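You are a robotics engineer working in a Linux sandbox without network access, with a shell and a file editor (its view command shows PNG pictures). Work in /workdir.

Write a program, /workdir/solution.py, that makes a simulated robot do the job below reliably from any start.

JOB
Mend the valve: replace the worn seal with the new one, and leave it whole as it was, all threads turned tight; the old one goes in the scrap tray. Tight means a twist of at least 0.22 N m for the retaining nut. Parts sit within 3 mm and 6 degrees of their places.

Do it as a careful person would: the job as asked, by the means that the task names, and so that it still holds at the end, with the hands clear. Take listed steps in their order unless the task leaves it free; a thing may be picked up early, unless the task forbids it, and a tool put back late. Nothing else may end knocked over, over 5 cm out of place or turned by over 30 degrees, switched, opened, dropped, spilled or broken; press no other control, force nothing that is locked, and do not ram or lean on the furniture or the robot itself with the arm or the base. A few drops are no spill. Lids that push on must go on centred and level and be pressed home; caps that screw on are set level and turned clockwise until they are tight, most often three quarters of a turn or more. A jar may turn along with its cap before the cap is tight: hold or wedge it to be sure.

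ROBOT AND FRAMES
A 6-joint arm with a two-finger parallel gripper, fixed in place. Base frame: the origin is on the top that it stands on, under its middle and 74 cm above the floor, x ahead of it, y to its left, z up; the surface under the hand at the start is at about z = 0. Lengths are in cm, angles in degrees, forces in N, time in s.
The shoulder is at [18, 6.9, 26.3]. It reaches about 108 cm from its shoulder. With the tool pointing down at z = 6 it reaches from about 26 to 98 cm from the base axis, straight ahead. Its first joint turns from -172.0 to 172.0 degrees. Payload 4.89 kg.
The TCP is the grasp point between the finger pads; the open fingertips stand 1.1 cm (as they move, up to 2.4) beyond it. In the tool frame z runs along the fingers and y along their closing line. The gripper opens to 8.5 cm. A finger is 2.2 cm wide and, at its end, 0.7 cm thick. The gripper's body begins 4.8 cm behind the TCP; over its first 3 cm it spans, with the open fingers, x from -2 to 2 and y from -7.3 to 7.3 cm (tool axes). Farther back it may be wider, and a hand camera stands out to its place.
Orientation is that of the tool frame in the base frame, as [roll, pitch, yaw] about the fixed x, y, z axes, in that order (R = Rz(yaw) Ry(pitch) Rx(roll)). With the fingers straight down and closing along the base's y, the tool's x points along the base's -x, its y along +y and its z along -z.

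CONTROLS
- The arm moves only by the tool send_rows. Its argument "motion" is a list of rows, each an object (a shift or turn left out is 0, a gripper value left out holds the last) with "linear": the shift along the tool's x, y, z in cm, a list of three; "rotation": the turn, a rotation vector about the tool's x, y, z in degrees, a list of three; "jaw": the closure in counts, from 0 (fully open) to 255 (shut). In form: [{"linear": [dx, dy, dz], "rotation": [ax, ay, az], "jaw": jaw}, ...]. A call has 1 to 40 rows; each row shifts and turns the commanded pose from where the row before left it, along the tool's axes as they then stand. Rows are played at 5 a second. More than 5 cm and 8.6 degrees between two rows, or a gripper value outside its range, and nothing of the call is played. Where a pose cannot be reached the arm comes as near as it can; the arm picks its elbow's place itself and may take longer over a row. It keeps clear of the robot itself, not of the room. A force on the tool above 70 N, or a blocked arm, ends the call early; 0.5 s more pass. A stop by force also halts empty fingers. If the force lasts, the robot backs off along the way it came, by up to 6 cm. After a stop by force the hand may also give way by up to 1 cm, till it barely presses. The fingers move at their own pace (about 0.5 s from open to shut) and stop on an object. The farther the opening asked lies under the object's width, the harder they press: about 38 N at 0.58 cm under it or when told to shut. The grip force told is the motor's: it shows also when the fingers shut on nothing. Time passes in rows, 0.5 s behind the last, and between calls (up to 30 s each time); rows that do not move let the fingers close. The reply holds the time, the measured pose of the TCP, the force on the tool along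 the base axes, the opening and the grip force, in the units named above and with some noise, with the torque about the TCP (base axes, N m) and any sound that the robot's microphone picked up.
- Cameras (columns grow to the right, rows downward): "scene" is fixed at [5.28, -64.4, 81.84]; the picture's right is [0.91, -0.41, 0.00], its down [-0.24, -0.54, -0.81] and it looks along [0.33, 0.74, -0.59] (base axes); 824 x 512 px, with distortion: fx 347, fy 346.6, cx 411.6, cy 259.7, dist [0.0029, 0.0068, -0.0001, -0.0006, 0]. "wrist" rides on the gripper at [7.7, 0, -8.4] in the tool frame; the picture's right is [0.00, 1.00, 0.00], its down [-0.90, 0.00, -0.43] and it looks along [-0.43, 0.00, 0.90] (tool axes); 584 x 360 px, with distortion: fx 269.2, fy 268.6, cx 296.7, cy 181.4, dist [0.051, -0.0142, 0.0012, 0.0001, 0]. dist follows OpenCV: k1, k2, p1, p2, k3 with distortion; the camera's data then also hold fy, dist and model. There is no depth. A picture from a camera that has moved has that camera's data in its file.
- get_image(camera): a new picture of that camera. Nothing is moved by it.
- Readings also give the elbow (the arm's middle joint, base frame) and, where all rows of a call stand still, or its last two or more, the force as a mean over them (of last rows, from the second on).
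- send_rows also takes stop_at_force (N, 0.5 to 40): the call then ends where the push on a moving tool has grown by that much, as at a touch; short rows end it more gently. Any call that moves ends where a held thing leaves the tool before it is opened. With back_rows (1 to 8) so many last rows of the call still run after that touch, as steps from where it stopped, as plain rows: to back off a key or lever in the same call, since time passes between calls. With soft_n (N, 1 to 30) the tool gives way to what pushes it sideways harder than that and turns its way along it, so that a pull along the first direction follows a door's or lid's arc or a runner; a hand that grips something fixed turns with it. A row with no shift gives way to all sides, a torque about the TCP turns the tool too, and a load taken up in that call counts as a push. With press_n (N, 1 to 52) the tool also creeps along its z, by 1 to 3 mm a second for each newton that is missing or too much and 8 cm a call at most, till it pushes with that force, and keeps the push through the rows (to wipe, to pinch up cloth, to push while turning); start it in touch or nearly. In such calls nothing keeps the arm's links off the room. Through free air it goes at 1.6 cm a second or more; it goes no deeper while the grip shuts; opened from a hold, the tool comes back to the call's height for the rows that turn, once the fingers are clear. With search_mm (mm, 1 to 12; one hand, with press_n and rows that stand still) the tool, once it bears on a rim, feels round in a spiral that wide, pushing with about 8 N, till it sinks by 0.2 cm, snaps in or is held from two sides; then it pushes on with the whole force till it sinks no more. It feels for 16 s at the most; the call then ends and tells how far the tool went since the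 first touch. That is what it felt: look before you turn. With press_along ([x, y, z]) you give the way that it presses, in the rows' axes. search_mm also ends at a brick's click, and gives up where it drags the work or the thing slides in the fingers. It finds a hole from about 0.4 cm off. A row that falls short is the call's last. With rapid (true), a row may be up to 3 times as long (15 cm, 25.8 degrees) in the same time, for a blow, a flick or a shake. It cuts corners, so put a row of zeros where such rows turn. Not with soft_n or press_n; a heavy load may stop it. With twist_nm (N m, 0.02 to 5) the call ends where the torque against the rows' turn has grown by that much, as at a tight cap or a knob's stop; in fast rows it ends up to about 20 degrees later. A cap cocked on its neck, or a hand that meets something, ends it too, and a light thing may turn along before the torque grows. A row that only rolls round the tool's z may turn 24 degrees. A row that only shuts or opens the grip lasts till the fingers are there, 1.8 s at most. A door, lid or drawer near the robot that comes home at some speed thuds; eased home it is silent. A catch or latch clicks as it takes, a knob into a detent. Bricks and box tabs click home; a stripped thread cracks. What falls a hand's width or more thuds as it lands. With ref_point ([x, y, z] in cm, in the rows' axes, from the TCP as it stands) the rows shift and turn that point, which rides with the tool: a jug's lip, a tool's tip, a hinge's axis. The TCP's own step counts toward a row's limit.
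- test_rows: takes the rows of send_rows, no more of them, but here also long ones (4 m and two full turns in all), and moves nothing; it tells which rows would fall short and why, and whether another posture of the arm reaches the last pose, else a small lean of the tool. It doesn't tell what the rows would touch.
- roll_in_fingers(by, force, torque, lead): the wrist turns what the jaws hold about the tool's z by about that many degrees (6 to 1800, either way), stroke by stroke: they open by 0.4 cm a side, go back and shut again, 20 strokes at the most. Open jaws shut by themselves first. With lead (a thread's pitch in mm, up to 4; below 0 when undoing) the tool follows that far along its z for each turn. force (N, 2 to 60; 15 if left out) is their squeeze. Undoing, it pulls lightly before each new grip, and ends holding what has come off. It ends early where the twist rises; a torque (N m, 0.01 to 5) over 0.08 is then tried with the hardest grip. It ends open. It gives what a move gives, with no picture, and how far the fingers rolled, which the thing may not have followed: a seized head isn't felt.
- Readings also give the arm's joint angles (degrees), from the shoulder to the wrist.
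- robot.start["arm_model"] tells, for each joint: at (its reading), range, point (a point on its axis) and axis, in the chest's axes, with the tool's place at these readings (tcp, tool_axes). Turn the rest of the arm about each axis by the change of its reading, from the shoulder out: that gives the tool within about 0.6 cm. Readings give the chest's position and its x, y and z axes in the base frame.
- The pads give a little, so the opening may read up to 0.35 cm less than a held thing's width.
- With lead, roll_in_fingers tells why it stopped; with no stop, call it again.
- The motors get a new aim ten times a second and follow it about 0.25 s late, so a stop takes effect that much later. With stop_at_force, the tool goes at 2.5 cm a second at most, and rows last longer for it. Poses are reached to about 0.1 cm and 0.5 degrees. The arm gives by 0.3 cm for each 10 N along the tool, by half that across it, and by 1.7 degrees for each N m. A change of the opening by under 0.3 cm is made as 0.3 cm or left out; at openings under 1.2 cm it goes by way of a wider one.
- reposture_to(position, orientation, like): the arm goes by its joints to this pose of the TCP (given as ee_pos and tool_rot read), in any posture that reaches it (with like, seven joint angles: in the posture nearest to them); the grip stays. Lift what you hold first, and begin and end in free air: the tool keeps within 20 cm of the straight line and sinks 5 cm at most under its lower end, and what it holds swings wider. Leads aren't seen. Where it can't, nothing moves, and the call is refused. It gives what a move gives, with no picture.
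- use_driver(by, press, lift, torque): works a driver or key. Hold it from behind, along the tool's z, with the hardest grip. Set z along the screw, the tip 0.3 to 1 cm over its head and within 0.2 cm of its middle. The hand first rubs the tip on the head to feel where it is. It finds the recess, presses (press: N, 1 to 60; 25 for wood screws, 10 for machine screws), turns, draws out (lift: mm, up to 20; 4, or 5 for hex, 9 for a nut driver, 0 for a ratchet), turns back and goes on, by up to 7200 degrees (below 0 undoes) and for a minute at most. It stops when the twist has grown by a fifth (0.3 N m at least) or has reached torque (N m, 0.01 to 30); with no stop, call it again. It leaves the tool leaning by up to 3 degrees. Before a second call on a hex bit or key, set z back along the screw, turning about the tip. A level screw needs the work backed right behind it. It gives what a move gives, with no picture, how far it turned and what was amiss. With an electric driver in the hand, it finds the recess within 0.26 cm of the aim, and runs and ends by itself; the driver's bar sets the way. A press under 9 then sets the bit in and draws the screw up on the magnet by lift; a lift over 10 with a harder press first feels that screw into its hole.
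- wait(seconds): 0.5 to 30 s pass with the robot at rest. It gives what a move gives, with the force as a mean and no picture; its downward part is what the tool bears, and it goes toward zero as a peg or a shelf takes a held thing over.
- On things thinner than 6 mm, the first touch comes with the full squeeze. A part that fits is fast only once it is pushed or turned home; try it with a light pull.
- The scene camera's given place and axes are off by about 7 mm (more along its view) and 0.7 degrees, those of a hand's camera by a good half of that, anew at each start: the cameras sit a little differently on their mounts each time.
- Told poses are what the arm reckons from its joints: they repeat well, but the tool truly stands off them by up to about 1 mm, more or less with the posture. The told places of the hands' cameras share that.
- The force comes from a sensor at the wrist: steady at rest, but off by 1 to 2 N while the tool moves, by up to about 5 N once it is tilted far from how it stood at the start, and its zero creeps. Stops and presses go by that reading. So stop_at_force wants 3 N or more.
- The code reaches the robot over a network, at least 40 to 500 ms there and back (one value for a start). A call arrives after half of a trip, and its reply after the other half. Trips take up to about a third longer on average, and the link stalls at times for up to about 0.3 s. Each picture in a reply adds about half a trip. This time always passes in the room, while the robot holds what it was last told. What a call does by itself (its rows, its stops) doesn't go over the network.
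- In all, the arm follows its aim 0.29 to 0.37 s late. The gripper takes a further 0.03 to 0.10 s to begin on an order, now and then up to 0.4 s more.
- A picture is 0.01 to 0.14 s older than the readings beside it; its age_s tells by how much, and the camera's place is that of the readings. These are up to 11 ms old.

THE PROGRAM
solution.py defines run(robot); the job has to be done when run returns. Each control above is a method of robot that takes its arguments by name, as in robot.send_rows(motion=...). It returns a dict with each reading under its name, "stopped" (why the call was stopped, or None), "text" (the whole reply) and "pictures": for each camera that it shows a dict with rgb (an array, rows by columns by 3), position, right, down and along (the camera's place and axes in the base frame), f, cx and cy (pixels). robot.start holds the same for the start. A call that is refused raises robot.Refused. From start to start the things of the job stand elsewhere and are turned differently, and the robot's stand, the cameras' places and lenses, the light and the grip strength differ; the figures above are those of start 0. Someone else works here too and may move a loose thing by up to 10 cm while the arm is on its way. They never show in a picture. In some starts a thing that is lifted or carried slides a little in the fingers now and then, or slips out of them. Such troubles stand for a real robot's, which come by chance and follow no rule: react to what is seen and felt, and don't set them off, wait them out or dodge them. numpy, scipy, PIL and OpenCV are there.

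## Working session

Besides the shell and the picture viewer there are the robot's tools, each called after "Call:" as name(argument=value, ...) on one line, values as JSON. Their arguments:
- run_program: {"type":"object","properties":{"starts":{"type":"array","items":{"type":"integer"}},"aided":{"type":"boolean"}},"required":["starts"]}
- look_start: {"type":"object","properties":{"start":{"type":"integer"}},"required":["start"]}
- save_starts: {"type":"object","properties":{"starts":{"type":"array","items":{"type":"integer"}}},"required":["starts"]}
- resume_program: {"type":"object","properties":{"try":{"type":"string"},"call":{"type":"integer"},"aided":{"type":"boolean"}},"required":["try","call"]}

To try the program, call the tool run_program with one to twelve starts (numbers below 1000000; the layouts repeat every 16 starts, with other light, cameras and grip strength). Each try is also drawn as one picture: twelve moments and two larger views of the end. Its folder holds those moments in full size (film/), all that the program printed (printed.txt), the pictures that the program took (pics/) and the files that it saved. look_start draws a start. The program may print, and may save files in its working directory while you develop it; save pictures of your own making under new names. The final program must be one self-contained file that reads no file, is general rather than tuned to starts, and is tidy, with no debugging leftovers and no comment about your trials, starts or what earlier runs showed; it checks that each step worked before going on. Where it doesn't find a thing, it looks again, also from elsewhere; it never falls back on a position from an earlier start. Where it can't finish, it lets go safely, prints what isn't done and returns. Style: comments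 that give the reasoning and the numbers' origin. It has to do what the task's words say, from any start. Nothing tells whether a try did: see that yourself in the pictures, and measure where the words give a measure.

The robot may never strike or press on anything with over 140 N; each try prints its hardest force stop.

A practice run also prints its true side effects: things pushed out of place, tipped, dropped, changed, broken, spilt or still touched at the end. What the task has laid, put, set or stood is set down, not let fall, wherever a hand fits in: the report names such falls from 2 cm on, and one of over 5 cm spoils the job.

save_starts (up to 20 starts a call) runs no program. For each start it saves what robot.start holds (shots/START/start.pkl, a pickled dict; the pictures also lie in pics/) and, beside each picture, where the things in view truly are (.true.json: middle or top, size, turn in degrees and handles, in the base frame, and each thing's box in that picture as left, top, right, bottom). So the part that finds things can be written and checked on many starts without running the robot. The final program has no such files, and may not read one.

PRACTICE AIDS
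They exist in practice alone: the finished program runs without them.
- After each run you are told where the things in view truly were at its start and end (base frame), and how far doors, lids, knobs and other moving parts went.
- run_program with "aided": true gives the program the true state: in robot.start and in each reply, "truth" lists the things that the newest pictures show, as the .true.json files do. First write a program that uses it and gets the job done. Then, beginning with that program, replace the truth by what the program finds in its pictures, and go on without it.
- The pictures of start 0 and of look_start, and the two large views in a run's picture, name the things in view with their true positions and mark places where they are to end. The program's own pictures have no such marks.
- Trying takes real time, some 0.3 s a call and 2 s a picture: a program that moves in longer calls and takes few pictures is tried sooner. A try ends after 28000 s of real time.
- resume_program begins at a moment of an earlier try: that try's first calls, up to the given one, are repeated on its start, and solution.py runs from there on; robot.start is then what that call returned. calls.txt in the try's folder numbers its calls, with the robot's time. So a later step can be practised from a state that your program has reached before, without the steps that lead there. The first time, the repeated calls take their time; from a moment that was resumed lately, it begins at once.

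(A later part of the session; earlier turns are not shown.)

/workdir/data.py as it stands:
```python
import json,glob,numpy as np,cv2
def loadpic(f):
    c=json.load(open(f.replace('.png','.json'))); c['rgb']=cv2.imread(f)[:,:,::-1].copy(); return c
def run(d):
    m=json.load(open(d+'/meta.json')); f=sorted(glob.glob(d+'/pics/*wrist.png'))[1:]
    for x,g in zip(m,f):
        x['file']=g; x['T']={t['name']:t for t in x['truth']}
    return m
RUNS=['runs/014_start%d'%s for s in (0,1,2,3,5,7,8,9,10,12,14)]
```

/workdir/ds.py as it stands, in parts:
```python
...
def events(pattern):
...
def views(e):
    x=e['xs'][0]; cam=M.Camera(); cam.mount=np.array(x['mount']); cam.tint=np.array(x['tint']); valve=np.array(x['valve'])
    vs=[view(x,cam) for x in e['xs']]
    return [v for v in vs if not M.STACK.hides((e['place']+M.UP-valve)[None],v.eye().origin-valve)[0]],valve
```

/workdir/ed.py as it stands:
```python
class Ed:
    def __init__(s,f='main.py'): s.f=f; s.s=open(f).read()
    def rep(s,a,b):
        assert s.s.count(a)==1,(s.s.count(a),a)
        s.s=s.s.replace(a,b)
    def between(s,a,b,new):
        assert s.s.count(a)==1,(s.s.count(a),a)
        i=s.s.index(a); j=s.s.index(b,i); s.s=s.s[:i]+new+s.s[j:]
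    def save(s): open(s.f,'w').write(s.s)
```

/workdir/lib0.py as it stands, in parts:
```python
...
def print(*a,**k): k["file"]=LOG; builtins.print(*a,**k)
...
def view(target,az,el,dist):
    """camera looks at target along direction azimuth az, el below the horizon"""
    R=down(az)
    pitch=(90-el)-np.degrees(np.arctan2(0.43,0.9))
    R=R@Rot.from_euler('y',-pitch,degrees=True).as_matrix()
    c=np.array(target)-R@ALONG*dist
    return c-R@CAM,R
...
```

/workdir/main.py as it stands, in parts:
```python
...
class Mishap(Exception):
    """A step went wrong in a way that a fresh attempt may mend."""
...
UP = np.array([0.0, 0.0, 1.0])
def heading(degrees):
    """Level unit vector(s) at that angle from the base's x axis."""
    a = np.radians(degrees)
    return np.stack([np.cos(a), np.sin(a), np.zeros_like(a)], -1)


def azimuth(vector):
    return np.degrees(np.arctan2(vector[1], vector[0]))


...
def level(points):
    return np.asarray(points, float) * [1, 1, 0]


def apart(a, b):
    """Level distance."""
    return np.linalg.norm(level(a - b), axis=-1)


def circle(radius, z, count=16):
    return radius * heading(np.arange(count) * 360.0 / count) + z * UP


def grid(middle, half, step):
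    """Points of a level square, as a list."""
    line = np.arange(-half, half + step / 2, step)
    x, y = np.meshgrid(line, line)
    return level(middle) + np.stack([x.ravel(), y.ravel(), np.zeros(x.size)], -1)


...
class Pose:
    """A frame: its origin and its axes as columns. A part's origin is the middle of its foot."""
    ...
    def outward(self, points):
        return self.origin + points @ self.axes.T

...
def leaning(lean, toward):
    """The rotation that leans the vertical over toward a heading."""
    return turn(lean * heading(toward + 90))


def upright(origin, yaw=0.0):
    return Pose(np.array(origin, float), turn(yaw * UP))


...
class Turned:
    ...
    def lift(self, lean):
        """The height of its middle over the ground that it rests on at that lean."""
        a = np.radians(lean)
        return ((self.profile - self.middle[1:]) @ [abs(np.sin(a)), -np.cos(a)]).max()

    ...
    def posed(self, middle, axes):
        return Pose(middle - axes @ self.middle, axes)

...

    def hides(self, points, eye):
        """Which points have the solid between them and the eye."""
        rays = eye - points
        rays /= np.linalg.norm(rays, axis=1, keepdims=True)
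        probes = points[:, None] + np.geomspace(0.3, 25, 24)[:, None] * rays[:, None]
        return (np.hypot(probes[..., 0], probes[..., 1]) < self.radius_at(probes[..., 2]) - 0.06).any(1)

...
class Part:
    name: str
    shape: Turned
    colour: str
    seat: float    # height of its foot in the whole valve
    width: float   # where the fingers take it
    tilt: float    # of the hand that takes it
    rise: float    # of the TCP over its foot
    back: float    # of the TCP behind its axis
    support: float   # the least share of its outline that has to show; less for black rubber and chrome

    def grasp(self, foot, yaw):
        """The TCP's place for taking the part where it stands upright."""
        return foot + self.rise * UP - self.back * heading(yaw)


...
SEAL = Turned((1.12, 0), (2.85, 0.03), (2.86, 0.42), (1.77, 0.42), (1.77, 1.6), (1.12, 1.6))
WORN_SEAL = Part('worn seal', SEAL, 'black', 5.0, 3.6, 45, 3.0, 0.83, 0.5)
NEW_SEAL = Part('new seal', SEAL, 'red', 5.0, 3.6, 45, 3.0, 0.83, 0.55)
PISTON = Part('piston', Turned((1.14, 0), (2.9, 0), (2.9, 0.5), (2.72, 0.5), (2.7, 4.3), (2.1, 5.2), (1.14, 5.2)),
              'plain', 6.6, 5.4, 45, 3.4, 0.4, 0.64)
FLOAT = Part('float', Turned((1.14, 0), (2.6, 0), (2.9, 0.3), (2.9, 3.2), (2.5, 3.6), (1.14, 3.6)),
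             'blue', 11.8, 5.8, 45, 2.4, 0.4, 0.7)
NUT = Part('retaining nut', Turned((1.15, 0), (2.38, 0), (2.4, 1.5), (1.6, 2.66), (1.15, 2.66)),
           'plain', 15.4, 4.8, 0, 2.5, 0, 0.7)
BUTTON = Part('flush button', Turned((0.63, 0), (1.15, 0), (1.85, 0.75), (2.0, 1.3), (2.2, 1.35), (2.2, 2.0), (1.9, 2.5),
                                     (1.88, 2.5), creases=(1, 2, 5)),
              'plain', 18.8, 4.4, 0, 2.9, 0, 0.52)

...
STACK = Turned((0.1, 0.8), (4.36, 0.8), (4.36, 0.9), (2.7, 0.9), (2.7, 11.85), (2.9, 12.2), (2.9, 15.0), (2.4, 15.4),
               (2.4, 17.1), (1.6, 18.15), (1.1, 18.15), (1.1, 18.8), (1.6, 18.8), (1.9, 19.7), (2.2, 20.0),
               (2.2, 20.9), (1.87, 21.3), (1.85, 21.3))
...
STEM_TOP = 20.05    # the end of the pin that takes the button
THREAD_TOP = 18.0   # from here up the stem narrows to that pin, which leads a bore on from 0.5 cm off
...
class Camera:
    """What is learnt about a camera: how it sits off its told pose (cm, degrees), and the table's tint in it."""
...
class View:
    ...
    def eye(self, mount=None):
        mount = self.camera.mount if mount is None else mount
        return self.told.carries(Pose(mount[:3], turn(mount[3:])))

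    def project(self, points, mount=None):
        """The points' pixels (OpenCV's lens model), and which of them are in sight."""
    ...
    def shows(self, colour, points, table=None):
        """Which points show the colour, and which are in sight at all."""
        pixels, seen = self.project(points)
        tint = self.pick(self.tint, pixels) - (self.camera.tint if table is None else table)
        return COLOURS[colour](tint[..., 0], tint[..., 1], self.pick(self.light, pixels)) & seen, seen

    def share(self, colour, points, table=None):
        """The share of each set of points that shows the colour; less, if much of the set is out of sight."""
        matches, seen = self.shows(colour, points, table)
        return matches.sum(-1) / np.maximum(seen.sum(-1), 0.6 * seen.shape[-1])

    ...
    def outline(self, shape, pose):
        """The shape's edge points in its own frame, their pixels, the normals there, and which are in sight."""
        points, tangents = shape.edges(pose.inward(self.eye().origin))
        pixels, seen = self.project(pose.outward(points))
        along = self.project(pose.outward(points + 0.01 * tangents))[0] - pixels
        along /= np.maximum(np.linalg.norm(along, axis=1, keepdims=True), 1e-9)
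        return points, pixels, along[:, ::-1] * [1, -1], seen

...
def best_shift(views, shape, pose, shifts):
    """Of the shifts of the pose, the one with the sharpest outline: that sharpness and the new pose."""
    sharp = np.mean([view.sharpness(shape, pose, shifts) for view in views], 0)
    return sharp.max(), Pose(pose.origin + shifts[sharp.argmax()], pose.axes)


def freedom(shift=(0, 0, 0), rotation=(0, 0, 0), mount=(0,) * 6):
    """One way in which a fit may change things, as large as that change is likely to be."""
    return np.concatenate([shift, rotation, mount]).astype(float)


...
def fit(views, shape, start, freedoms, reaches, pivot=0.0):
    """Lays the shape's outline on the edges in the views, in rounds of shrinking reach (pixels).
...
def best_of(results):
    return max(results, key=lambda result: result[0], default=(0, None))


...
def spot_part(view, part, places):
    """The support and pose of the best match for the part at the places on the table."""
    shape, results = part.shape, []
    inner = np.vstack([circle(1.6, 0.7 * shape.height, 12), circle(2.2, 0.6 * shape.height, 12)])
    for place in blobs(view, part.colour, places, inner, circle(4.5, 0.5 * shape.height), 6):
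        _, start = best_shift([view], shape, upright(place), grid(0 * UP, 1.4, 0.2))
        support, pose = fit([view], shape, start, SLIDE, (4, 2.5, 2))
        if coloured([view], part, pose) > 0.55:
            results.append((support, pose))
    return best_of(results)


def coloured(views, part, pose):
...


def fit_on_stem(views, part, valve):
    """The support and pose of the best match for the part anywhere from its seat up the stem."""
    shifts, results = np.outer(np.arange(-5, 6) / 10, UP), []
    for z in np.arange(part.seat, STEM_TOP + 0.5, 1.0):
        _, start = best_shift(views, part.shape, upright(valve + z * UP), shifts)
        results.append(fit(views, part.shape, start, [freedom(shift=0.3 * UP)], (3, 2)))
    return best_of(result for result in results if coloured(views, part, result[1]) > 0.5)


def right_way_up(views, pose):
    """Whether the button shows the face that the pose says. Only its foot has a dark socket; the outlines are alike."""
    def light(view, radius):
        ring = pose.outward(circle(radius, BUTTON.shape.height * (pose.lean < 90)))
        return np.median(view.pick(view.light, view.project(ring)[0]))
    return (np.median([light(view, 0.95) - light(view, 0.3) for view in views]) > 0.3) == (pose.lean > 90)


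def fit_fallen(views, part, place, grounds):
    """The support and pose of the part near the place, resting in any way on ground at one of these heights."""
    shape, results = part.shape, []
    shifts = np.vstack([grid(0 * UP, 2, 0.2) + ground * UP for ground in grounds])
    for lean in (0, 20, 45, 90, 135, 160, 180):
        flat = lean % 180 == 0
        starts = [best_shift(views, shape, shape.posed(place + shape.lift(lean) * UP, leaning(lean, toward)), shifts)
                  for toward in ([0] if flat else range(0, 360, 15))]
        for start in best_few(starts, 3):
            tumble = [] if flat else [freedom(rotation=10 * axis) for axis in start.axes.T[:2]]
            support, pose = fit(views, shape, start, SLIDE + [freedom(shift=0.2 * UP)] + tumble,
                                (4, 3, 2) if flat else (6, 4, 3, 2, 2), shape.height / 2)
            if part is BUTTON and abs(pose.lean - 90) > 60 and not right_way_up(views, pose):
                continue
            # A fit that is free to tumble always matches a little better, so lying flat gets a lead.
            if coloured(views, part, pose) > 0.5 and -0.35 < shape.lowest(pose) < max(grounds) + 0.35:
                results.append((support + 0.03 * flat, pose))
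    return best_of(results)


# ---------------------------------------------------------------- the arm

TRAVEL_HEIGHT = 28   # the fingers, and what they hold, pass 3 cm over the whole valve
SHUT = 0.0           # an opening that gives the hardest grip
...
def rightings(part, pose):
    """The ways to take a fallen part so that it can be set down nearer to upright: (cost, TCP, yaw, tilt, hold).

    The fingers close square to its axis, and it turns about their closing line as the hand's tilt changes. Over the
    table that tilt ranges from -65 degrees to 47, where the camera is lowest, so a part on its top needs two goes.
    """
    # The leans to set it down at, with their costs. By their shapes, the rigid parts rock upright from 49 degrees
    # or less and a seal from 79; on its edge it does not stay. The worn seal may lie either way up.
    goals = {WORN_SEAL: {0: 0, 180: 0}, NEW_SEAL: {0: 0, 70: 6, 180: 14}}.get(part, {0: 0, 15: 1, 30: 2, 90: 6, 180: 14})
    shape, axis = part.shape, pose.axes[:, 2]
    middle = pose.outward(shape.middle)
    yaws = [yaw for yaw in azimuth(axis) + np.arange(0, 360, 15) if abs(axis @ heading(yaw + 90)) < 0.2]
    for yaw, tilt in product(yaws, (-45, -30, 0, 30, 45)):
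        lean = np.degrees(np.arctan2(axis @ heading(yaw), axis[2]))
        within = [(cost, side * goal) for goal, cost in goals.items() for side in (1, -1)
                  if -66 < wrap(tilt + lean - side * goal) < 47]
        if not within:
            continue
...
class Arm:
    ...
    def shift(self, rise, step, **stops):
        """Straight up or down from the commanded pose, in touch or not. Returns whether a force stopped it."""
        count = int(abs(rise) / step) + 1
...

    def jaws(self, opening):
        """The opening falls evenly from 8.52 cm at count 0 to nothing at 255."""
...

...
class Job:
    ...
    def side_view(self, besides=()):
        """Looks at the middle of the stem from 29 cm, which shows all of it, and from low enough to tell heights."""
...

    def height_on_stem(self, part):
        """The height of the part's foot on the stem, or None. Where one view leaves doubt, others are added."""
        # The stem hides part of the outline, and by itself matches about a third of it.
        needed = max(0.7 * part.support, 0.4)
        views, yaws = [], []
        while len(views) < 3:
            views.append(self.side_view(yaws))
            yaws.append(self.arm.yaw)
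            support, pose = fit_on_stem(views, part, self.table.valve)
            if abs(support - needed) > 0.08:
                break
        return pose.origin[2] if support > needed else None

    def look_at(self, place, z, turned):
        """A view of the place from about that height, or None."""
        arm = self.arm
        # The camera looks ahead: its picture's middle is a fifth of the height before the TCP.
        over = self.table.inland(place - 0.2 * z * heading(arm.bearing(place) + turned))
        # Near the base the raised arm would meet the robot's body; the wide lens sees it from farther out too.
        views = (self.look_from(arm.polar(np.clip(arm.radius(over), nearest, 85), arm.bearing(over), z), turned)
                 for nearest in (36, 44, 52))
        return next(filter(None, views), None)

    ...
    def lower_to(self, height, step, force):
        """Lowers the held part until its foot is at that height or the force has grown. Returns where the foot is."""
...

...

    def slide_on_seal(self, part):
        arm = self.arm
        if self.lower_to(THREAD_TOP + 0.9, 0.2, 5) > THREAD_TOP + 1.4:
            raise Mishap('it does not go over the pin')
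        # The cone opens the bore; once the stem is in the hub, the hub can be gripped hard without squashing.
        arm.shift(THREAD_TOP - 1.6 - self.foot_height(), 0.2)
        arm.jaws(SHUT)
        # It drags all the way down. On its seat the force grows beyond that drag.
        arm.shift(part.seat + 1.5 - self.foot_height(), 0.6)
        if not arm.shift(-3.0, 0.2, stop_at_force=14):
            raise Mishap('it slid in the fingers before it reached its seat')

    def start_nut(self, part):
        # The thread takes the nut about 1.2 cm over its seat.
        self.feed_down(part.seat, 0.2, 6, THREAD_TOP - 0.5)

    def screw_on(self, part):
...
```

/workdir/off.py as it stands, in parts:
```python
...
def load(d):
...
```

View /workdir/tmp.png

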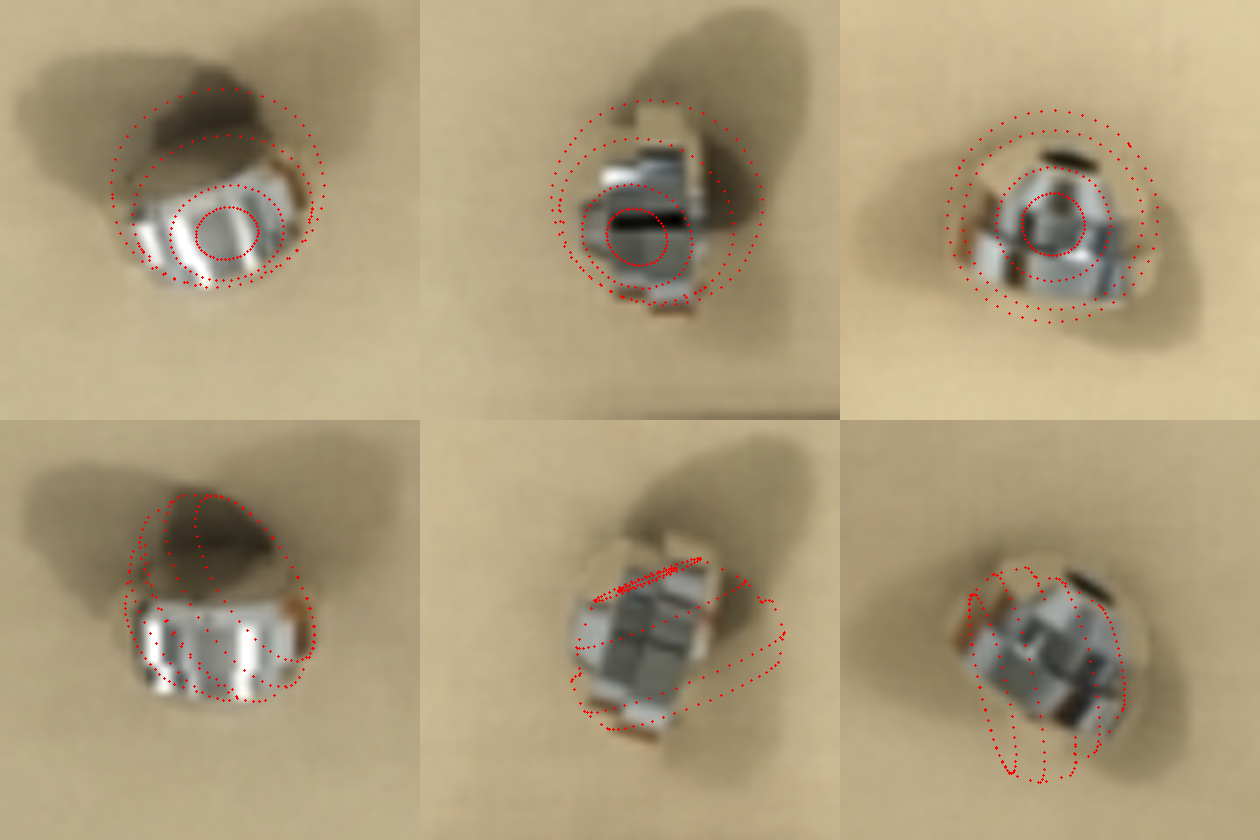

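```bash
cd /workdir; cat ds.py; cat > t33.py <<'E'
from ds import *
from main import UP,heading,level,grid,leaning
S=M.BUTTON.shape
def skin():
    P,N=[],[]
    out=heading(np.arange(0,360,15.))
    c=np.vstack([S.profile,[0,S.height]])
    for a,b in zip(c,c[1:]):
        n=int(np.ceil(np.linalg.norm(b-a)/0.5))
        for r,z in a+(np.arange(n)[:,None]+0.5)/n*(b-a):
            P.append(r*out+z*UP); N.append(((b-a)[1]*out-(b-a)[0]*UP)/n*r*np.radians(15))
    return np.vstack(P),np.vstack(N)
P,N=skin()
def mirror(view,pose,shifts):
    pts,n=pose.outward(P),N@pose.axes.T
    ray=pose.outward(S.middle)-view.eye().origin; ray/=np.linalg.norm(ray)
    area=-n@ray
    sky=(area>0)&(ray[2]+2*area*n[:,2]/(n*n).sum(1)>0)
    g=view.shows('grey',pts[sky]+shifts[:,None])[0]
    return (2*g-1)@area[sky],area[sky].sum()
E=events('runs/036_start54')
seen=[]
for e in E:
    if any(M.apart(e['place'],p)<1.5 and t==(e['t'] and e['t']['centre']) for p,t in seen): continue
    seen.append((e['place'],e['t'] and e['t']['centre']))
    vs,valve=views(e)
    if len(vs)<2: continue
    out=[]
    for lean in (0,47,90,135,180):
        best=(-99,)
        for tw in ([0] if lean%180==0 else range(0,360,15)):
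            pose=S.posed(e['place']+S.lift(lean)*UP,leaning(lean,tw)); sh=grid(0*UP,2,0.2)
            r=[mirror(v,pose,sh) for v in vs]; sc=np.mean([a for a,b in r],0); k=sc.argmax()
            if sc[k]>best[0]: best=(sc[k],np.mean([b for a,b in r]),tw,(pose.outward(S.middle)+sh[k]-e['t']['centre'])[:2].round(1) if e['t'] else '')
        out.append('%d: %.1f/%.0f %d %s'%(lean,*best))
    print(e['place'][:2],e['t'] and (e['t']['tilt'],e['t']['yaw']),' | '.join(out))
E
python3 t33.py
```

```text
from off import *
import re
PARTS={p.name:p for p in (M.BUTTON,M.NUT,M.FLOAT,M.PISTON,M.WORN_SEAL,M.NEW_SEAL)}
def events(pattern):
    E=[]
    for d in sorted(glob.glob(pattern)):
        m={x['call']:x for x in load(d)}; looks=[]
        for l in open(d+'/log.txt'):
            k=re.match(r'(\d+) look ',l)
            if k: looks.append(int(k.group(1)))
            k=re.match(r'## fallen (.*?) (\d) \[([-\d.]+), ([-\d.]+)',l)
            if k:
                xs=[m[c] for c in looks[-3:]]; place=np.array([float(k.group(3)),float(k.group(4)),0]); name=k.group(1)
                t=[t for x in xs for t in x['truth'] if t['name']==name and M.apart(np.array(t['centre']),place)<3 and t['centre'][2]<5]
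                near=[t['name'] for x in xs for t in x['truth'] if 'centre' in t and M.apart(np.array(t['centre']),place)<6 and t['centre'][2]<5]
                E.append(dict(d=d,name=name,xs=xs,place=place,t=t[0] if t else None,near=sorted(set(near))))
    return E
def views(e):
    x=e['xs'][0]; cam=M.Camera(); cam.mount=np.array(x['mount']); cam.tint=np.array(x['tint']); valve=np.array(x['valve'])
    vs=[view(x,cam) for x in e['xs']]
    return [v for v in vs if not M.STACK.hides((e['place']+M.UP-valve)[None],v.eye().origin-valve)[0]],valve
[44. 47.] (180, -99.0) 0: 2.6/11 0 [-0.4 -0.4] | 47: 3.9/8 285 [-0.2  0.2] | 90: 1.9/5 45 [-0.6 -0.6] | 135: 3.0/7 45 [-0.6 -0.6] | 180: 3.4/9 0 [ 0.  -0.2]
[43. 42.] (90, -128.0) 0: 0.8/11 0 [0.  0.2] | 47: 1.0/6 345 [0. 0.] | 90: 4.2/5 150 [ 0.  -0.2] | 135: 3.1/7 315 [-0.6  0.6] | 180: -2.1/9 0 [0.  0.2]
[28. 37.] None 0: 10.7/11 0  | 47: 10.9/11 270  | 90: 5.7/6 105  | 135: 8.0/8 90  | 180: 8.8/9 0 
[ 18. 106.] None 0: 3.3/11 0  | 47: 6.0/8 345  | 90: 2.2/5 180  | 135: 3.3/8 165  | 180: 2.2/8 0 
[27. 44.] None 0: 10.7/11 0  | 47: 10.2/10 60  | 90: 5.5/5 240  | 135: 7.7/8 255  | 180: 8.7/9 0 
[78. 49.] None 0: 3.6/11 0  | 47: 6.7/8 120  | 90: 2.1/6 300  | 135: 3.3/7 285  | 180: 2.8/9 0 
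[21. 97.] None 0: -5.6/10 0  | 47: -1.1/3 45  | 90: -2.1/5 195  | 135: -2.5/6 225  | 180: -4.7/9 0 
[43. 42.] (180, -25.0) 0: 2.9/11 0 [-0.4 -0.1] | 47: 3.9/8 285 [-0.4  0.1] | 90: 2.0/5 210 [ 0.  -0.1] | 135: 3.2/7 45 [-0.6 -0.7] | 180: 3.5/9 0 [ 0.  -0.3]
[44. 43.] None 0: -8.1/11 0  | 47: -3.9/6 30  | 90: -3.1/5 150  | 135: -3.5/7 180  | 180: -6.4/9 0 
[39. 46.] (180, -24.0) 0: 3.4/11 0 [-0.1 -0.3] | 47: 4.2/8 270 [-0.1  0.1] | 90: 2.3/5 210 [-0.1 -0.3] | 135: 3.4/7 270 [-0.5  0.3] | 180: 3.7/9 0 [-0.3  0.1]
[41. 44.] (90, -145.0) 0: 1.2/11 0 [-0.2  0. ] | 47: 1.2/8 45 [-0.6  0. ] | 90: 4.1/5 135 [ 0.  -0.2] | 135: 3.2/7 300 [-0.6  0.6] | 180: -2.0/9 0 [ 0.  -0.2]
[85. 82.] None 0: 3.1/10 0  | 47: 4.0/12 180  | 90: 1.9/6 15  | 135: 2.6/9 45  | 180: 2.0/8 0 
[81. 85.] None 0: 3.3/11 0  | 47: 5.3/7 135  | 90: 2.0/6 15  | 135: 2.6/8 345  | 180: 2.1/8 0 
[ 18. -11.] None 0: -8.0/10 0  | 47: -2.5/4 165  | 90: -3.1/4 90  | 135: -4.2/5 60  | 180: -5.8/8 0 
[21. -7.] None 0: -3.5/10 0  | 47: 1.1/5 330  | 90: -1.3/5 135  | 135: -1.8/6 60  | 180: -3.2/8 0 
[26. -3.] None 0: 3.4/10 0  | 47: 4.4/12 45  | 90: 2.0/6 300  | 135: 2.5/8 315  | 180: 2.5/8 0 
[37.  8.] None 0: 9.3/11 0  | 47: 9.9/12 105  | 90: 5.8/6 315  | 135: 7.3/8 285  | 180: 6.3/9 0 
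[46. 13.] None 0: 3.9/11 0  | 47: 5.4/12 135  | 90: 2.3/6 300  | 135: 3.5/8 330  | 180: 3.4/9 0 
[41. 12.] None 0: 5.8/11 0  | 47: 6.7/9 165  | 90: 4.4/6 330  | 135: 4.6/8 315  | 180: 4.0/8 0 
[41. 44.] (90, -144.0) 0: 1.2/11 0 [-0.2  0.1] | 47: 1.2/5 45 [-0.4  0.1] | 90: 4.0/5 135 [ 0.  -0.1] | 135: 3.2/7 315 [-0.6  0.5] | 180: -1.9/9 0 [0.2 0.1]
[25. 45.] None 0: 10.7/11 0  | 47: 7.7/8 165  | 90: 5.5/5 255  | 135: 7.7/8 240  | 180: 8.5/9 0 
[52. 53.] None 0: -10.7/11 0  | 47: -5.5/6 60  | 90: -5.0/5 270  | 135: -6.6/7 210  | 180: -8.7/9 0 
[79. 89.] None 0: 3.3/11 0  | 47: 4.3/12 195  | 90: 2.1/5 300  | 135: 3.0/7 315  | 180: 2.4/8 0 
[77. 97.] None 0: -7.3/10 0  | 47: -2.2/4 345  | 90: -2.0/4 225  | 135: -3.5/6 180  | 180: -5.4/8 0 
[48. 53.] None 0: -10.7/11 0  | 47: -5.4/5 45  | 90: -5.1/5 195  | 135: -6.6/7 210  | 180: -8.5/9 0 
[40. 45.] (90, -145.0) 0: 1.2/11 0 [-0.1  0. ] | 47: 1.0/6 105 [-0.1  0.2] | 90: 3.9/5 120 [-0.1  0. ] | 135: 3.3/7 300 [-0.5  0.6] | 180: -1.9/9 0 [0.1 0.6]
[25. 35.] None 0: 10.8/11 0  | 47: 10.9/11 315  | 90: 5.7/6 120  | 135: 8.0/8 90  | 180: 8.8/9 0 
[-25.  56.] None 0: -3.6/11 0  | 47: 2.0/6 45  | 90: -1.2/5 240  | 135: -1.2/7 225  | 180: -2.9/9 0 
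[-21.  53.] None 0: -3.8/11 0  | 47: 2.2/6 30  | 90: -1.3/5 240  | 135: -1.2/7 225  | 180: -2.7/8 0 
[23. 87.] None 0: -8.3/11 0  | 47: -2.1/3 75  | 90: -3.6/5 270  | 135: -4.3/7 210  | 180: -6.2/9 0 
[75. 45.] None 0: 3.4/11 0  | 47: 6.4/8 105  | 90: 2.0/5 285  | 135: 3.2/8 345  | 180: 2.9/9 0 
[40. 45.] (90, -143.0) 0: 1.4/11 0 [-0.1  0.1] | 47: 1.2/5 60 [-0.5 -0.1] | 90: 4.2/5 135 [ 0.1 -0.1] | 135: 3.4/7 300 [-0.5  0.7] | 180: -1.8/9 0 [0.1 0.7]
[43. 45.] (90, -143.0) 0: -1.8/11 0 [ 0.9 -0.1] | 47: -0.4/8 180 [ 0.9 -0.1] | 90: 1.3/5 180 [0.9 0.1] | 135: 2.1/7 165 [ 0.9 -0.1] | 180: -3.2/9 0 [0.9 0.1]
[58. 29.] None 0: 4.2/11 0  | 47: 6.8/8 180  | 90: 3.2/6 270  | 135: 3.5/8 315  | 180: 3.5/8 0 
[41. 44.] None 0: 2.7/11 0  | 47: 4.6/8 285  | 90: 3.3/5 285  | 135: 5.0/7 285  | 180: 1.3/9 0 
```

```bash
cd /workdir; cat > e11.py <<'E'
from ed import Ed
e=Ed()
e.rep('''    def hides(self, points, eye):
        """Which points have the solid''','''    def facets(self):
        """The middles of small patches all over its outside, and their normals, each as long as its patch is large."""
        out, step = heading(np.arange(0, 360, 10)), np.radians(10)
        middles, faces = (self.profile[1:] + self.profile[:-1]) / 2, np.diff(self.profile, axis=0)
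        return (np.vstack([r * out + z * UP for r, z in middles]),
                np.vstack([r * step * (dz * out - dr * UP) for (r, _), (dr, dz) in zip(middles, faces)]))

    def hides(self, points, eye):
        """Which points have the solid''')
e.between("def fit_on_stem(views, part, valve):","def right_way_up(",'''def fit_on_stem(views, part, valve):
    """The support and pose of the best match for the part anywhere from its seat up the stem, level or cocked."""
    shape, results = part.shape, []
    rise = [freedom(shift=0.3 * UP)]
    cock = [way for axis in heading([0, 90]) for way in (freedom(shift=0.2 * axis), freedom(rotation=10 * axis))]
    for z in np.arange(part.seat, STEM_TOP + 0.5, 1.0):
        _, start = best_shift(views, shape, upright(valve + z * UP), np.outer(np.arange(-5, 6) / 10, UP))
        results.append(fit(views, shape, start, rise, (3, 2)))
        # A fit with more freedom always matches a little better, so it counts for less.
        support, pose = fit(views, shape, start, rise + cock, (6, 5, 4, 3, 2), shape.height / 2)
        results.append((support - 0.15, pose))
    # Under a warm lamp a plain part this high up can have the very tint of the table.
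    return best_of(result for result in results if part.colour == 'plain' or coloured(views, part, result[1]) > 0.5)


def fit_on_rim(views, place):
    """The support and pose of the button near the place, if it rests on its rim.

    Most of its chrome then mirrors the table and has no outline. What shows is the grey patch that mirrors upward.
    """
    shape, shifts, results = BUTTON.shape, grid(0 * UP, 2, 0.2)[:, None], []
    middle = place + shape.radius * UP
    points, normals = shape.facets()

    def match(view, pose):
        sight = (middle - view.eye().origin) @ pose.axes / np.linalg.norm(middle - view.eye().origin)
        areas = (-normals @ sight).clip(0)
        mirrored = sight + 2 * normals * (areas / (normals ** 2).sum(1))[:, None]
        areas *= mirrored @ pose.axes[2] > 0
        grey, _ = view.shows('grey', pose.outward(points[areas > 0]) + shifts)
        return 2 * np.average(grey, 1, areas[areas > 0]) - 1 - view.share('grey', middle + circle(3, 0) + shifts)

    for toward in range(0, 360, 10):
        pose = shape.posed(middle, leaning(90, toward))
        scores = np.mean([match(view, pose) for view in views], 0)
        results.append((scores.max(), Pose(pose.origin + shifts[scores.argmax(), 0], pose.axes)))
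    return best_of(results)


''')
e.rep('''    shape, results = part.shape, []
    shifts = np.vstack([grid(0 * UP, 2, 0.2) + ground''','''    shape, results = part.shape, [fit_on_rim(views, place)] if part is BUTTON else []
    shifts = np.vstack([grid(0 * UP, 2, 0.2) + ground''')
e.save()
E
python3 e11.py
cat > t34.py <<'E'
from ds import *
E=events('runs/036_start54')
seen=[]
for e in E:
    if any(M.apart(e['place'],p)<1.5 and t==(e['t'] and e['t']['centre']) for p,t in seen): continue
    seen.append((e['place'],e['t'] and e['t']['centre']))
    vs,valve=views(e)
    if len(vs)<2: continue
    s,p=M.fit_on_rim(vs,e['place'])
    if e['t'] or s>0.35: print(e['place'][:2],e['t'] and (e['t']['tilt'],(e['t']['yaw']+270)%360,(p.outward(M.BUTTON.shape.middle)-e['t']['centre']).round(1)),round(s,2),round(M.azimuth(p.axes[:,2])%360))
E
python3 t34.py
cat > t35.py <<'E'
from off import *
import sys,time
from multiprocessing import Pool
ORDER=[M.NEW_SEAL,M.PISTON,M.FLOAT,M.NUT,M.BUTTON]
def f(d):
    m=load(d); out=[]
    for x in m:
        if x['who'][0]!='side_view' or x['part'] is None: continue
        cam=M.Camera(); cam.mount=np.array(x['mount']); cam.tint=np.array(x['tint']); valve=np.array(x['valve']); v=view(x,cam)
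        on={t['name']:t for t in x['truth'] if 'centre' in t and M.apart(np.array(t['centre']),valve)<1.5}
        parts=[p for p in ORDER if p.name in on]
        if 'worn seal' in on: parts=[M.WORN_SEAL]+parts
        qs=parts[-1:]+ORDER[len(parts):len(parts)+1]+([M.WORN_SEAL] if not parts else [])
        for p in qs:
            t0=time.process_time(); s,pose=M.fit_on_stem([v],p,valve); t=on.get(p.name)
            out.append((p.name,bool(t),round(float(s),2),pose and round(float(pose.lean)),t and t['tilt'],pose and round(float(pose.outward(p.shape.middle)[2]-(t['centre'][2] if t else 0)),2),d[5:],x['call'],time.process_time()-t0))
    return out
if __name__=='__main__':
    R=sum(Pool(2).map(f,sorted(sum((glob.glob('runs/%s_*'%k) for k in sys.argv[1:]),[]))),[])
    for p in ORDER+[M.WORN_SEAL]:
        pos=sorted([r for r in R if r[0]==p.name and r[1]],key=lambda r:r[2]); neg=sorted([r for r in R if r[0]==p.name and not r[1]],key=lambda r:-r[2])
        print(p.name,'needed',round(max(0.7*p.support,0.4),2),len(pos),len(neg),'t',np.mean([r[-1] for r in pos+neg]).round(1))
        print('  low pos',[r[2:8] for r in pos[:4]],'median',pos and pos[len(pos)//2][2]); print('  high neg',[r[2:8] for r in neg[:4]],'median',neg and neg[len(neg)//2][2]); print('  off',[r[2:8] for r in pos if r[5] is None or abs(r[5])>0.18 or abs(r[3]-r[4])>3 or r[4]>3][:14])
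E
time python3 t35.py 034 036
```

```text
[44. 47.] (180, 171.0, array([-0.2, -0.2,  0.9])) 0.44 230
[43. 42.] (90, 142.0, array([ 0. , -0.2,  0.1])) 0.82 140
[28. 37.] None 0.44 120
[27. 44.] None 0.47 210
[43. 42.] (180, 245.0, array([ 0.2, -0.5,  0.9])) 0.44 190
[39. 46.] (180, 246.0, array([ 0.1, -0.7,  0.9])) 0.52 190
[41. 44.] (90, 125.0, array([ 0. , -0.4,  0.1])) 0.83 120
[37.  8.] None 0.44 120
[41. 12.] None 0.39 150
[41. 44.] (90, 126.0, array([ 0.2, -0.1,  0.1])) 0.84 130
[25. 45.] None 0.5 290
[40. 45.] (90, 125.0, array([ 0.1, -0.2,  0.1])) 0.84 120
[25. 35.] None 0.53 360
[40. 45.] (90, 127.0, array([-0.1, -0.3,  0.1])) 0.85 120
[43. 45.] (90, 127.0, array([0.9, 0.3, 0.1])) 0.25 120
[41. 44.] None 0.53 270
new seal needed 0.4 33 7 t 0.3
  low pos [(0.46, 0, 6, 0.18, '036_start68', 160), (0.46, 0, 6, 0.24, '036_start68', 172), (0.47, 0, 6, 0.04, '036_start68', 182), (0.48, 5, 6, 0.19, '036_start68', 155)] median 0.63
  high neg [(0.0, None, None, None, '034_start118', 139), (0.0, None, None, None, '034_start68', 115), (0.0, None, None, None, '034_start71', 118), (0.0, None, None, None, '034_start75', 148)] median 0.0
  off [(0.46, 0, 6, 0.18, '036_start68', 160), (0.46, 0, 6, 0.24, '036_start68', 172), (0.47, 0, 6, 0.04, '036_start68', 182), (0.48, 5, 6, 0.19, '036_start68', 155), (0.48, 5, 6, 0.15, '036_start68', 177), (0.5, 0, 6, 0.05, '036_start68', 165), (0.61, 15, 16, -0.07, '036_start71', 154), (0.62, 15, 16, -0.07, '036_start71', 171), (0.63, 16, 16, -0.06, '036_start71', 159), (0.63, 16, 16, -0.08, '036_start71', 164)]
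piston needed 0.45 31 34 t 0.2
  low pos [(0.44, 1, 0, 0.02, '034_start68', 306), (0.45, 0, 0, -0.02, '036_start85', 189), (0.48, 0, 0, 0.01, '036_start68', 233), (0.51, 0, 0, -0.04, '036_start68', 238)] median 0.58
  high neg [(0.43, 0, None, 17.81, '034_start64', 157), (0.42, 14, None, 19.64, '034_start78', 144), (0.41, 0, None, 19.91, '036_start68', 177), (0.38, 0, None, 19.93, '036_start68', 160)] median 0.32
  off []
float needed 0.49 27 31 t 0.1
  low pos [(0.56, 0, 0, 0.01, '034_start78', 192), (0.56, 0, 0, -0.01, '034_start78', 197), (0.58, 1, 0, -0.05, '036_start68', 268), (0.61, 0, 0, 0.11, '034_start68', 65)] median 0.68
  high neg [(0.0, None, None, None, '034_start102', 178), (0.0, None, None, None, '034_start118', 234), (0.0, None, None, None, '034_start64', 181), (0.0, None, None, None, '034_start66', 226)] median 0.0
  off []
retaining nut needed 0.49 49 27 t 0.1
  low pos [(0.62, 0, 0, 0.03, '036_start75', 228), (0.62, 0, 0, -0.01, '036_start85', 274), (0.63, 0, 0, 0.1, '034_start64', 256), (0.63, 0, 0, -0.02, '034_start69', 280)] median 0.71
  high neg [(0.56, 16, None, 20.27, '034_start78', 192), (0.5, 14, None, 20.74, '034_start78', 197), (0.44, 0, None, 19.0, '034_start64', 217), (0.44, 0, None, 19.75, '034_start88', 262)] median 0.36
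  off []
flush button needed 0.4 24 49 t 0.0
  low pos [(0.38, 0, 0, -0.01, '034_start74', 273), (0.45, 0, 0, 0.03, '034_start77', 270), (0.48, 0, 0, 0.03, '034_start74', 268), (0.5, 0, 0, -0.01, '034_start78', 277)] median 0.52
  high neg [(0.4, 0, None, 20.4, '036_start89', 225), (0.38, 0, None, 20.38, '034_start66', 288), (0.38, 0, None, 21.0, '036_start75', 228), (0.37, 0, None, 20.53, '034_start75', 390)] median 0.3
  off []
worn seal needed 0.4 1 7 t 0.3
  low pos [(0.62, 0, 1, 0.15, '034_start68', 229)] median 0.62
  high neg [(0.37, 0, None, 20.73, '034_start68', 115), (0.23, 0, None, 20.35, '034_start118', 139), (0.0, None, None, None, '034_start71', 118), (0.0, None, None, None, '034_start75', 148)] median 0.0
  off []
real	0m26.951s
user	0m49.212s
sys	0m0.332s
```

```bash
cd /workdir; sed -e 's/s,pose=M.fit_on_stem(\[v\],p,valve)/s,pose=M.fit([v],p.shape,M.upright(valve+p.seat*M.UP),[M.freedom(shift=0.15*M.UP)],(3,2))/' t35.py > t36.py; python3 t36.py 034 036 | grep -v "  off" | cut -c1-260
```

```text
new seal needed 0.4 33 7 t 0.0
  low pos [(0.16, 0, 16, -12.17, '036_start71', 154), (0.17, 0, 16, -12.23, '036_start71', 159), (0.18, 0, 16, -12.21, '036_start71', 164), (0.18, 0, 16, -12.15, '036_start71', 171)] median 0.62
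  high neg [(0.24, 0, None, 5.92, '034_start68', 115), (0.2, 0, None, 5.85, '034_start75', 148), (0.2, 0, None, 5.89, '036_start70', 155), (0.19, 0, None, 5.78, '034_start75', 189)] median 0.19
piston needed 0.45 31 34 t 0.0
  low pos [(0.41, 0, 0, 0.03, '034_start68', 306), (0.45, 0, 0, -0.01, '036_start85', 189), (0.48, 0, 0, 0.01, '036_start68', 233), (0.51, 0, 0, -0.03, '036_start68', 238)] median 0.58
  high neg [(0.23, 0, None, 9.25, '034_start68', 229), (0.21, 0, None, 9.19, '036_start85', 159), (0.2, 0, None, 9.23, '034_start64', 157), (0.2, 0, None, 9.18, '034_start69', 208)] median 0.18
float needed 0.49 27 31 t 0.0
  low pos [(0.53, 0, 0, 0.01, '036_start68', 268), (0.56, 0, 0, 0.01, '034_start78', 192), (0.57, 0, 0, -0.0, '034_start78', 197), (0.61, 0, 0, 0.07, '034_start68', 65)] median 0.68
  high neg [(0.24, 0, None, 13.61, '036_start85', 184), (0.21, 0, None, 13.63, '034_start77', 170), (0.21, 0, None, 13.64, '036_start76', 175), (0.19, 0, None, 13.62, '036_start90', 185)] median 0.15
retaining nut needed 0.49 49 27 t 0.0
  low pos [(0.28, 0, 0, -1.04, '034_start78', 226), (0.28, 0, 0, -1.07, '036_start68', 298), (0.29, 0, 0, -1.04, '034_start66', 288), (0.3, 0, 0, -1.07, '034_start102', 238)] median 0.66
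  high neg [(0.42, 0, None, 16.7, '036_start76', 200), (0.41, 0, None, 16.75, '036_start85', 229), (0.38, 0, None, 16.72, '034_start64', 217), (0.37, 0, None, 16.69, '034_start77', 194)] median 0.3
flush button needed 0.4 24 49 t 0.0
  low pos [(0.38, 0, 0, -0.01, '034_start74', 273), (0.45, 0, 0, 0.03, '034_start77', 270), (0.48, 0, 0, 0.03, '034_start74', 268), (0.5, 0, 0, 0.01, '034_start88', 334)] median 0.52
  high neg [(0.33, 0, None, 20.06, '034_start75', 390), (0.33, 0, None, 20.11, '036_start79', 285), (0.32, 0, None, 20.01, '036_start79', 268), (0.31, 0, None, 20.0, '034_start69', 280)] median 0.26
worn seal needed 0.4 1 7 t 0.0
  low pos [(0.26, 0, 1, -2.18, '034_start68', 229)] median 0.26
  high neg [(0.24, 0, None, 5.92, '034_start68', 115), (0.2, 0, None, 5.85, '034_start75', 148), (0.2, 0, None, 5.89, '036_start70', 155), (0.19, 0, None, 5.78, '034_start75', 189)] median 0.19
```

```bash
cd /workdir; cat > e12.py <<'E'
from ed import Ed
e=Ed()
e.rep('''    support: float   # the least share of its outline that has to show; less for black rubber and chrome
''','''    support: float   # the least share of its outline that has to show; less for black rubber and chrome
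    on_stem: float   # the same on the stem, which hides some of the outline and by itself matches some
''')
e.rep("5.0, 3.6, 45, 3.0, 0.83, 0.5)","5.0, 3.6, 45, 3.0, 0.83, 0.5, 0.35)")
e.rep("5.0, 3.6, 45, 3.0, 0.83, 0.55)","5.0, 3.6, 45, 3.0, 0.83, 0.55, 0.35)")
e.rep("6.6, 5.4, 45, 3.4, 0.4, 0.64)","6.6, 5.4, 45, 3.4, 0.4, 0.64, 0.35)")
e.rep("11.8, 5.8, 45, 2.4, 0.4, 0.7)","11.8, 5.8, 45, 2.4, 0.4, 0.7, 0.38)")
e.rep("15.4, 4.8, 0, 2.5, 0, 0.7)","15.4, 4.8, 0, 2.5, 0, 0.7, 0.5)")
e.rep("18.8, 4.4, 0, 2.9, 0, 0.52)","18.8, 4.4, 0, 2.9, 0, 0.52, 0.38)")
e.rep('''        results.append(fit(views, shape, start, rise, (3, 2)))
        # A fit with more freedom always matches a little better, so it counts for less.
        support, pose = fit(views, shape, start, rise + cock, (6, 5, 4, 3, 2), shape.height / 2)
        results.append((support - 0.15, pose))
''','''        # Chance matches come with more freedom, and far up the stem against the leaflet's prints; these count less.
        for freedoms, reaches, handicap in ((rise, (3, 2), 0), (rise + cock, (6, 5, 4, 3, 2), 0.15)):
            support, pose = fit(views, shape, start, freedoms, reaches, shape.height / 2)
            results.append((support - handicap - 0.1 * (pose.origin[2] > part.seat + 1.6), pose))
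''')
e.between("    def height_on_stem(self, part):","    def look_at(self",'''    def height_on_stem(self, part):
        """The height of the part's foot on the stem, or None. Unless one view shows it clearly, others are added."""
        views, yaws, support = [], [], 0
        while len(views) < 3 and support < part.on_stem + 0.1:
            views.append(self.side_view(yaws))
            yaws.append(self.arm.yaw)
            support, pose = fit_on_stem(views, part, self.table.valve)
        return pose.origin[2] if support > part.on_stem else None

''')
e.between("    def slide_on_seal(self, part):","    def start_nut(self",'''    def slide_on_seal(self, part):
        arm = self.arm
        if self.lower_to(THREAD_TOP + 0.9, 0.2, 5) > THREAD_TOP + 1.4:
            raise Mishap('it does not go over the pin')
        # The cone opens the bore; once the stem is in the hub, the hub can be gripped hard without squashing.
        self.lower_to(THREAD_TOP - 1.6, 0.2, 30)
        arm.jaws(SHUT)
        # It drags all the way down, with up to 20 N. Cocked on the stem's shoulder it would not move at all.
        if self.lower_to(THREAD_TOP - 4, 0.2, 20) > THREAD_TOP - 3:
            raise Mishap('it jams on the stem')
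        self.lower_to(part.seat + 1.5, 0.5, 25)
        # A firm push sets it level on its seat.
        if not arm.shift(-3.5, 0.2, stop_at_force=25):
            raise Mishap('it slid in the fingers before it reached its seat')

''')
e.rep('''    goals = {WORN_SEAL: {0: 0, 180: 0}, NEW_SEAL: {0: 0, 70: 6, 180: 14}}.get(part, {0: 0, 15: 1, 30: 2, 90: 6, 180: 14})
''','''    rigid = {0: 0, 15: 1, 30: 2, 90: 6, 180: 14}
    goals = {WORN_SEAL: {0: 0, 180: 0}, NEW_SEAL: {0: 0, 70: 6, 180: 14}, BUTTON: {70: 3, **rigid}}.get(part, rigid)
''')
e.save()
E
python3 e12.py
cat > t37.py <<'E'
from off import *
import sys,time
from multiprocessing import Pool
def f(d):
    m=load(d); out=[]
    for x in m[:140]:
        if x['who'][0]!='look_from' or x['part'] is None or abs(x['ee'][2]-30)>0.4 or x['held']: continue
        cam=M.Camera(); cam.mount=np.array(x['mount']); cam.tint=np.array(x['tint']); valve=np.array(x['valve']); v=None
        for p in (M.NEW_SEAL,M.PISTON,M.FLOAT,M.NUT,M.BUTTON):
            t=[t for t in x['truth'] if t['name']==p.name and t['tilt']==0 and t['foot_top_z'][0]<0.1 and M.apart(np.array(t['centre']),np.array(x['ee']))<22]
            if not t: continue
            v=v or view(x,cam); c=M.level(t[0]['centre'])
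            if not v.project(c+M.circle(4,1))[1].all() or M.STACK.hides(c+M.circle(2.5,1)-valve,v.eye().origin-valve).any(): continue
            s,pose=M.fit([v],p.shape,M.upright(c),M.SLIDE,(4,2.5,2)); sh=p.shape
            inner = np.vstack([M.circle(1.6, 0.7 * sh.height, 12), M.circle(2.2, 0.6 * sh.height, 12)])
            b=v.share(p.colour,c+inner)-v.share(p.colour,c+M.circle(4.5,0.5*sh.height))
            out.append((p.name,round(float(s),2),round(float(M.coloured([v],p,pose)),2),round(float(b),2),d[5:],x['call']))
    return out
if __name__=='__main__':
    R=sum(Pool(2).map(f,sorted(sum((glob.glob('runs/%s_*'%k) for k in sys.argv[1:]),[]))),[])
    for p in (M.NEW_SEAL,M.PISTON,M.FLOAT,M.NUT,M.BUTTON):
        r=[x for x in R if x[0]==p.name]; print(p.name,len(r),'needs',p.support)
        for k,n in ((1,'support'),(2,'colour'),(3,'blob')):
            r.sort(key=lambda x:x[k]); print('  ',n,'median',r[len(r)//2][k],[(x[k],x[4],x[5]) for x in r[:5]])
E
python3 t37.py 034 036; cat drop.py
```

```text
new seal 96 needs 0.55
   support median 0.87 [(0.8, '034_start66', 119), (0.8, '034_start71', 203), (0.81, '034_start118', 144), (0.81, '034_start78', 118), (0.81, '036_start70', 159)]
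   colour median 1.0 [(1.0, '034_start66', 119), (1.0, '034_start71', 203), (1.0, '034_start118', 144), (1.0, '034_start78', 118), (1.0, '036_start70', 159)]
   blob median 1.0 [(1.0, '034_start66', 119), (1.0, '034_start71', 203), (1.0, '034_start118', 144), (1.0, '034_start78', 118), (1.0, '036_start70', 159)]
piston 41 needs 0.64
   support median 0.81 [(0.72, '036_start65', 128), (0.74, '034_start66', 170), (0.74, '034_start66', 200), (0.74, '034_start71', 194), (0.75, '034_start71', 155)]
   colour median 1.0 [(0.75, '034_start118', 177), (0.83, '034_start71', 152), (0.83, '034_start77', 119), (0.89, '034_start71', 191), (0.94, '034_start71', 194)]
   blob median 0.88 [(0.56, '034_start118', 177), (0.68, '034_start77', 119), (0.69, '034_start71', 191), (0.75, '034_start71', 152), (0.75, '034_start66', 173)]
float 58 needs 0.7
   support median 0.96 [(0.89, '034_start66', 203), (0.9, '034_start66', 200), (0.91, '034_start66', 119), (0.91, '034_start74', 176), (0.92, '034_start66', 176)]
   colour median 1.0 [(1.0, '034_start66', 203), (1.0, '034_start66', 200), (1.0, '034_start66', 119), (1.0, '034_start74', 176), (1.0, '034_start66', 176)]
   blob median 1.0 [(1.0, '034_start66', 203), (1.0, '034_start66', 200), (1.0, '034_start66', 119), (1.0, '034_start74', 176), (1.0, '034_start66', 176)]
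retaining nut 88 needs 0.7
   support median 0.91 [(0.73, '034_start66', 203), (0.77, '034_start66', 173), (0.77, '034_start66', 200), (0.79, '034_start118', 174), (0.79, '034_start66', 170)]
   colour median 1.0 [(0.92, '034_start118', 174), (0.92, '034_start118', 147), (0.92, '034_start118', 177), (0.97, '036_start76', 204), (1.0, '034_start66', 203)]
   blob median 1.0 [(0.77, '034_start118', 147), (0.79, '036_start76', 204), (0.79, '034_start118', 262), (0.79, '036_start75', 157), (0.79, '034_start118', 238)]
flush button 92 needs 0.52
   support median 0.74 [(0.6, '034_start66', 149), (0.62, '036_start75', 157), (0.63, '034_start66', 203), (0.64, '034_start69', 112), (0.64, '034_start74', 122)]
   colour median 1.0 [(0.81, '036_start76', 330), (0.86, '036_start75', 157), (0.86, '034_start69', 109), (0.86, '036_start76', 204), (0.89, '036_start89', 204)]
   blob median 0.79 [(0.5, '034_start69', 112), (0.5, '036_start75', 249), (0.58, '034_start69', 305), (0.58, '036_start76', 327), (0.62, '034_start77', 245)]


# ================= forced drops (development only)
def _drop(job,part,rng):
    arm,table=job.arm,job.table
    job.persist(job.take,part)
    for _ in range(30):
        u=rng.random()
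        if u<0.2: place=table.valve+rng.uniform(4,9)*heading(rng.uniform(0,360)); z=28
        elif u<(0.8 if part is WORN_SEAL else 0.3): place=table.tray.origin+rng.uniform(2,7)*heading(rng.uniform(0,360)); z=rng.uniform(11,16)
        else:
            place=table.valve+rng.uniform(15,24)*heading(rng.uniform(0,360)); z=rng.uniform(9,15)
            if not table.empty(place+np.vstack([circle(5,0),circle(11,0)])).all() or arm.radius(place)<40: continue
        if any(apart(place,q.origin)<7 for p,q in table.loose.items() if p is not part): continue
        tilt=job.hold.tilt+rng.choice([-1,1])*(rng.uniform(0,25) if u<0.2 else rng.uniform(40,110))
        if not -65<tilt<46: continue
        try:
            yaw=job.choose_yaw(lambda y:place+z*UP,tilt,8,part)
            arm.travel(place+z*UP,yaw,tilt)
        except OutOfReach: continue
        break
    _log('@@@@ DROP',part.name,_r(place-table.valve,0),round(z),round(tilt-job.hold.tilt))
    arm.robot.send_rows(motion=[{'jaw':0},REST,REST]); arm.play([REST]*3)
    job.hold=None; table.loose.pop(part,None); job.missing.add(part)
    arm.shift(max(TRAVEL_HEIGHT-arm.at[2],0),2.0)
    job.persist(job.scrap if part is WORN_SEAL else job.take_off,part); _log('@@@@ GOT',part.name,_T.get(part.name,{}).get('tilt'))
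def _run(robot):
    job=Job(robot); job.survey(); rng=np.random.default_rng(int(abs(job.table.valve[0]*1000+robot.start['pictures']['wrist']['f']*1e4)))
    for part in PLAN:
        try: _drop(job,part,rng)
        except GiveUp as g:
            print('GIVEUP',part.name,g); job.withdraw(); job.hold=None
            if part in job.untouched: break
    job.withdraw()
PLAN=[BUTTON,NUT,FLOAT,PISTON,WORN_SEAL,NEW_SEAL]
```

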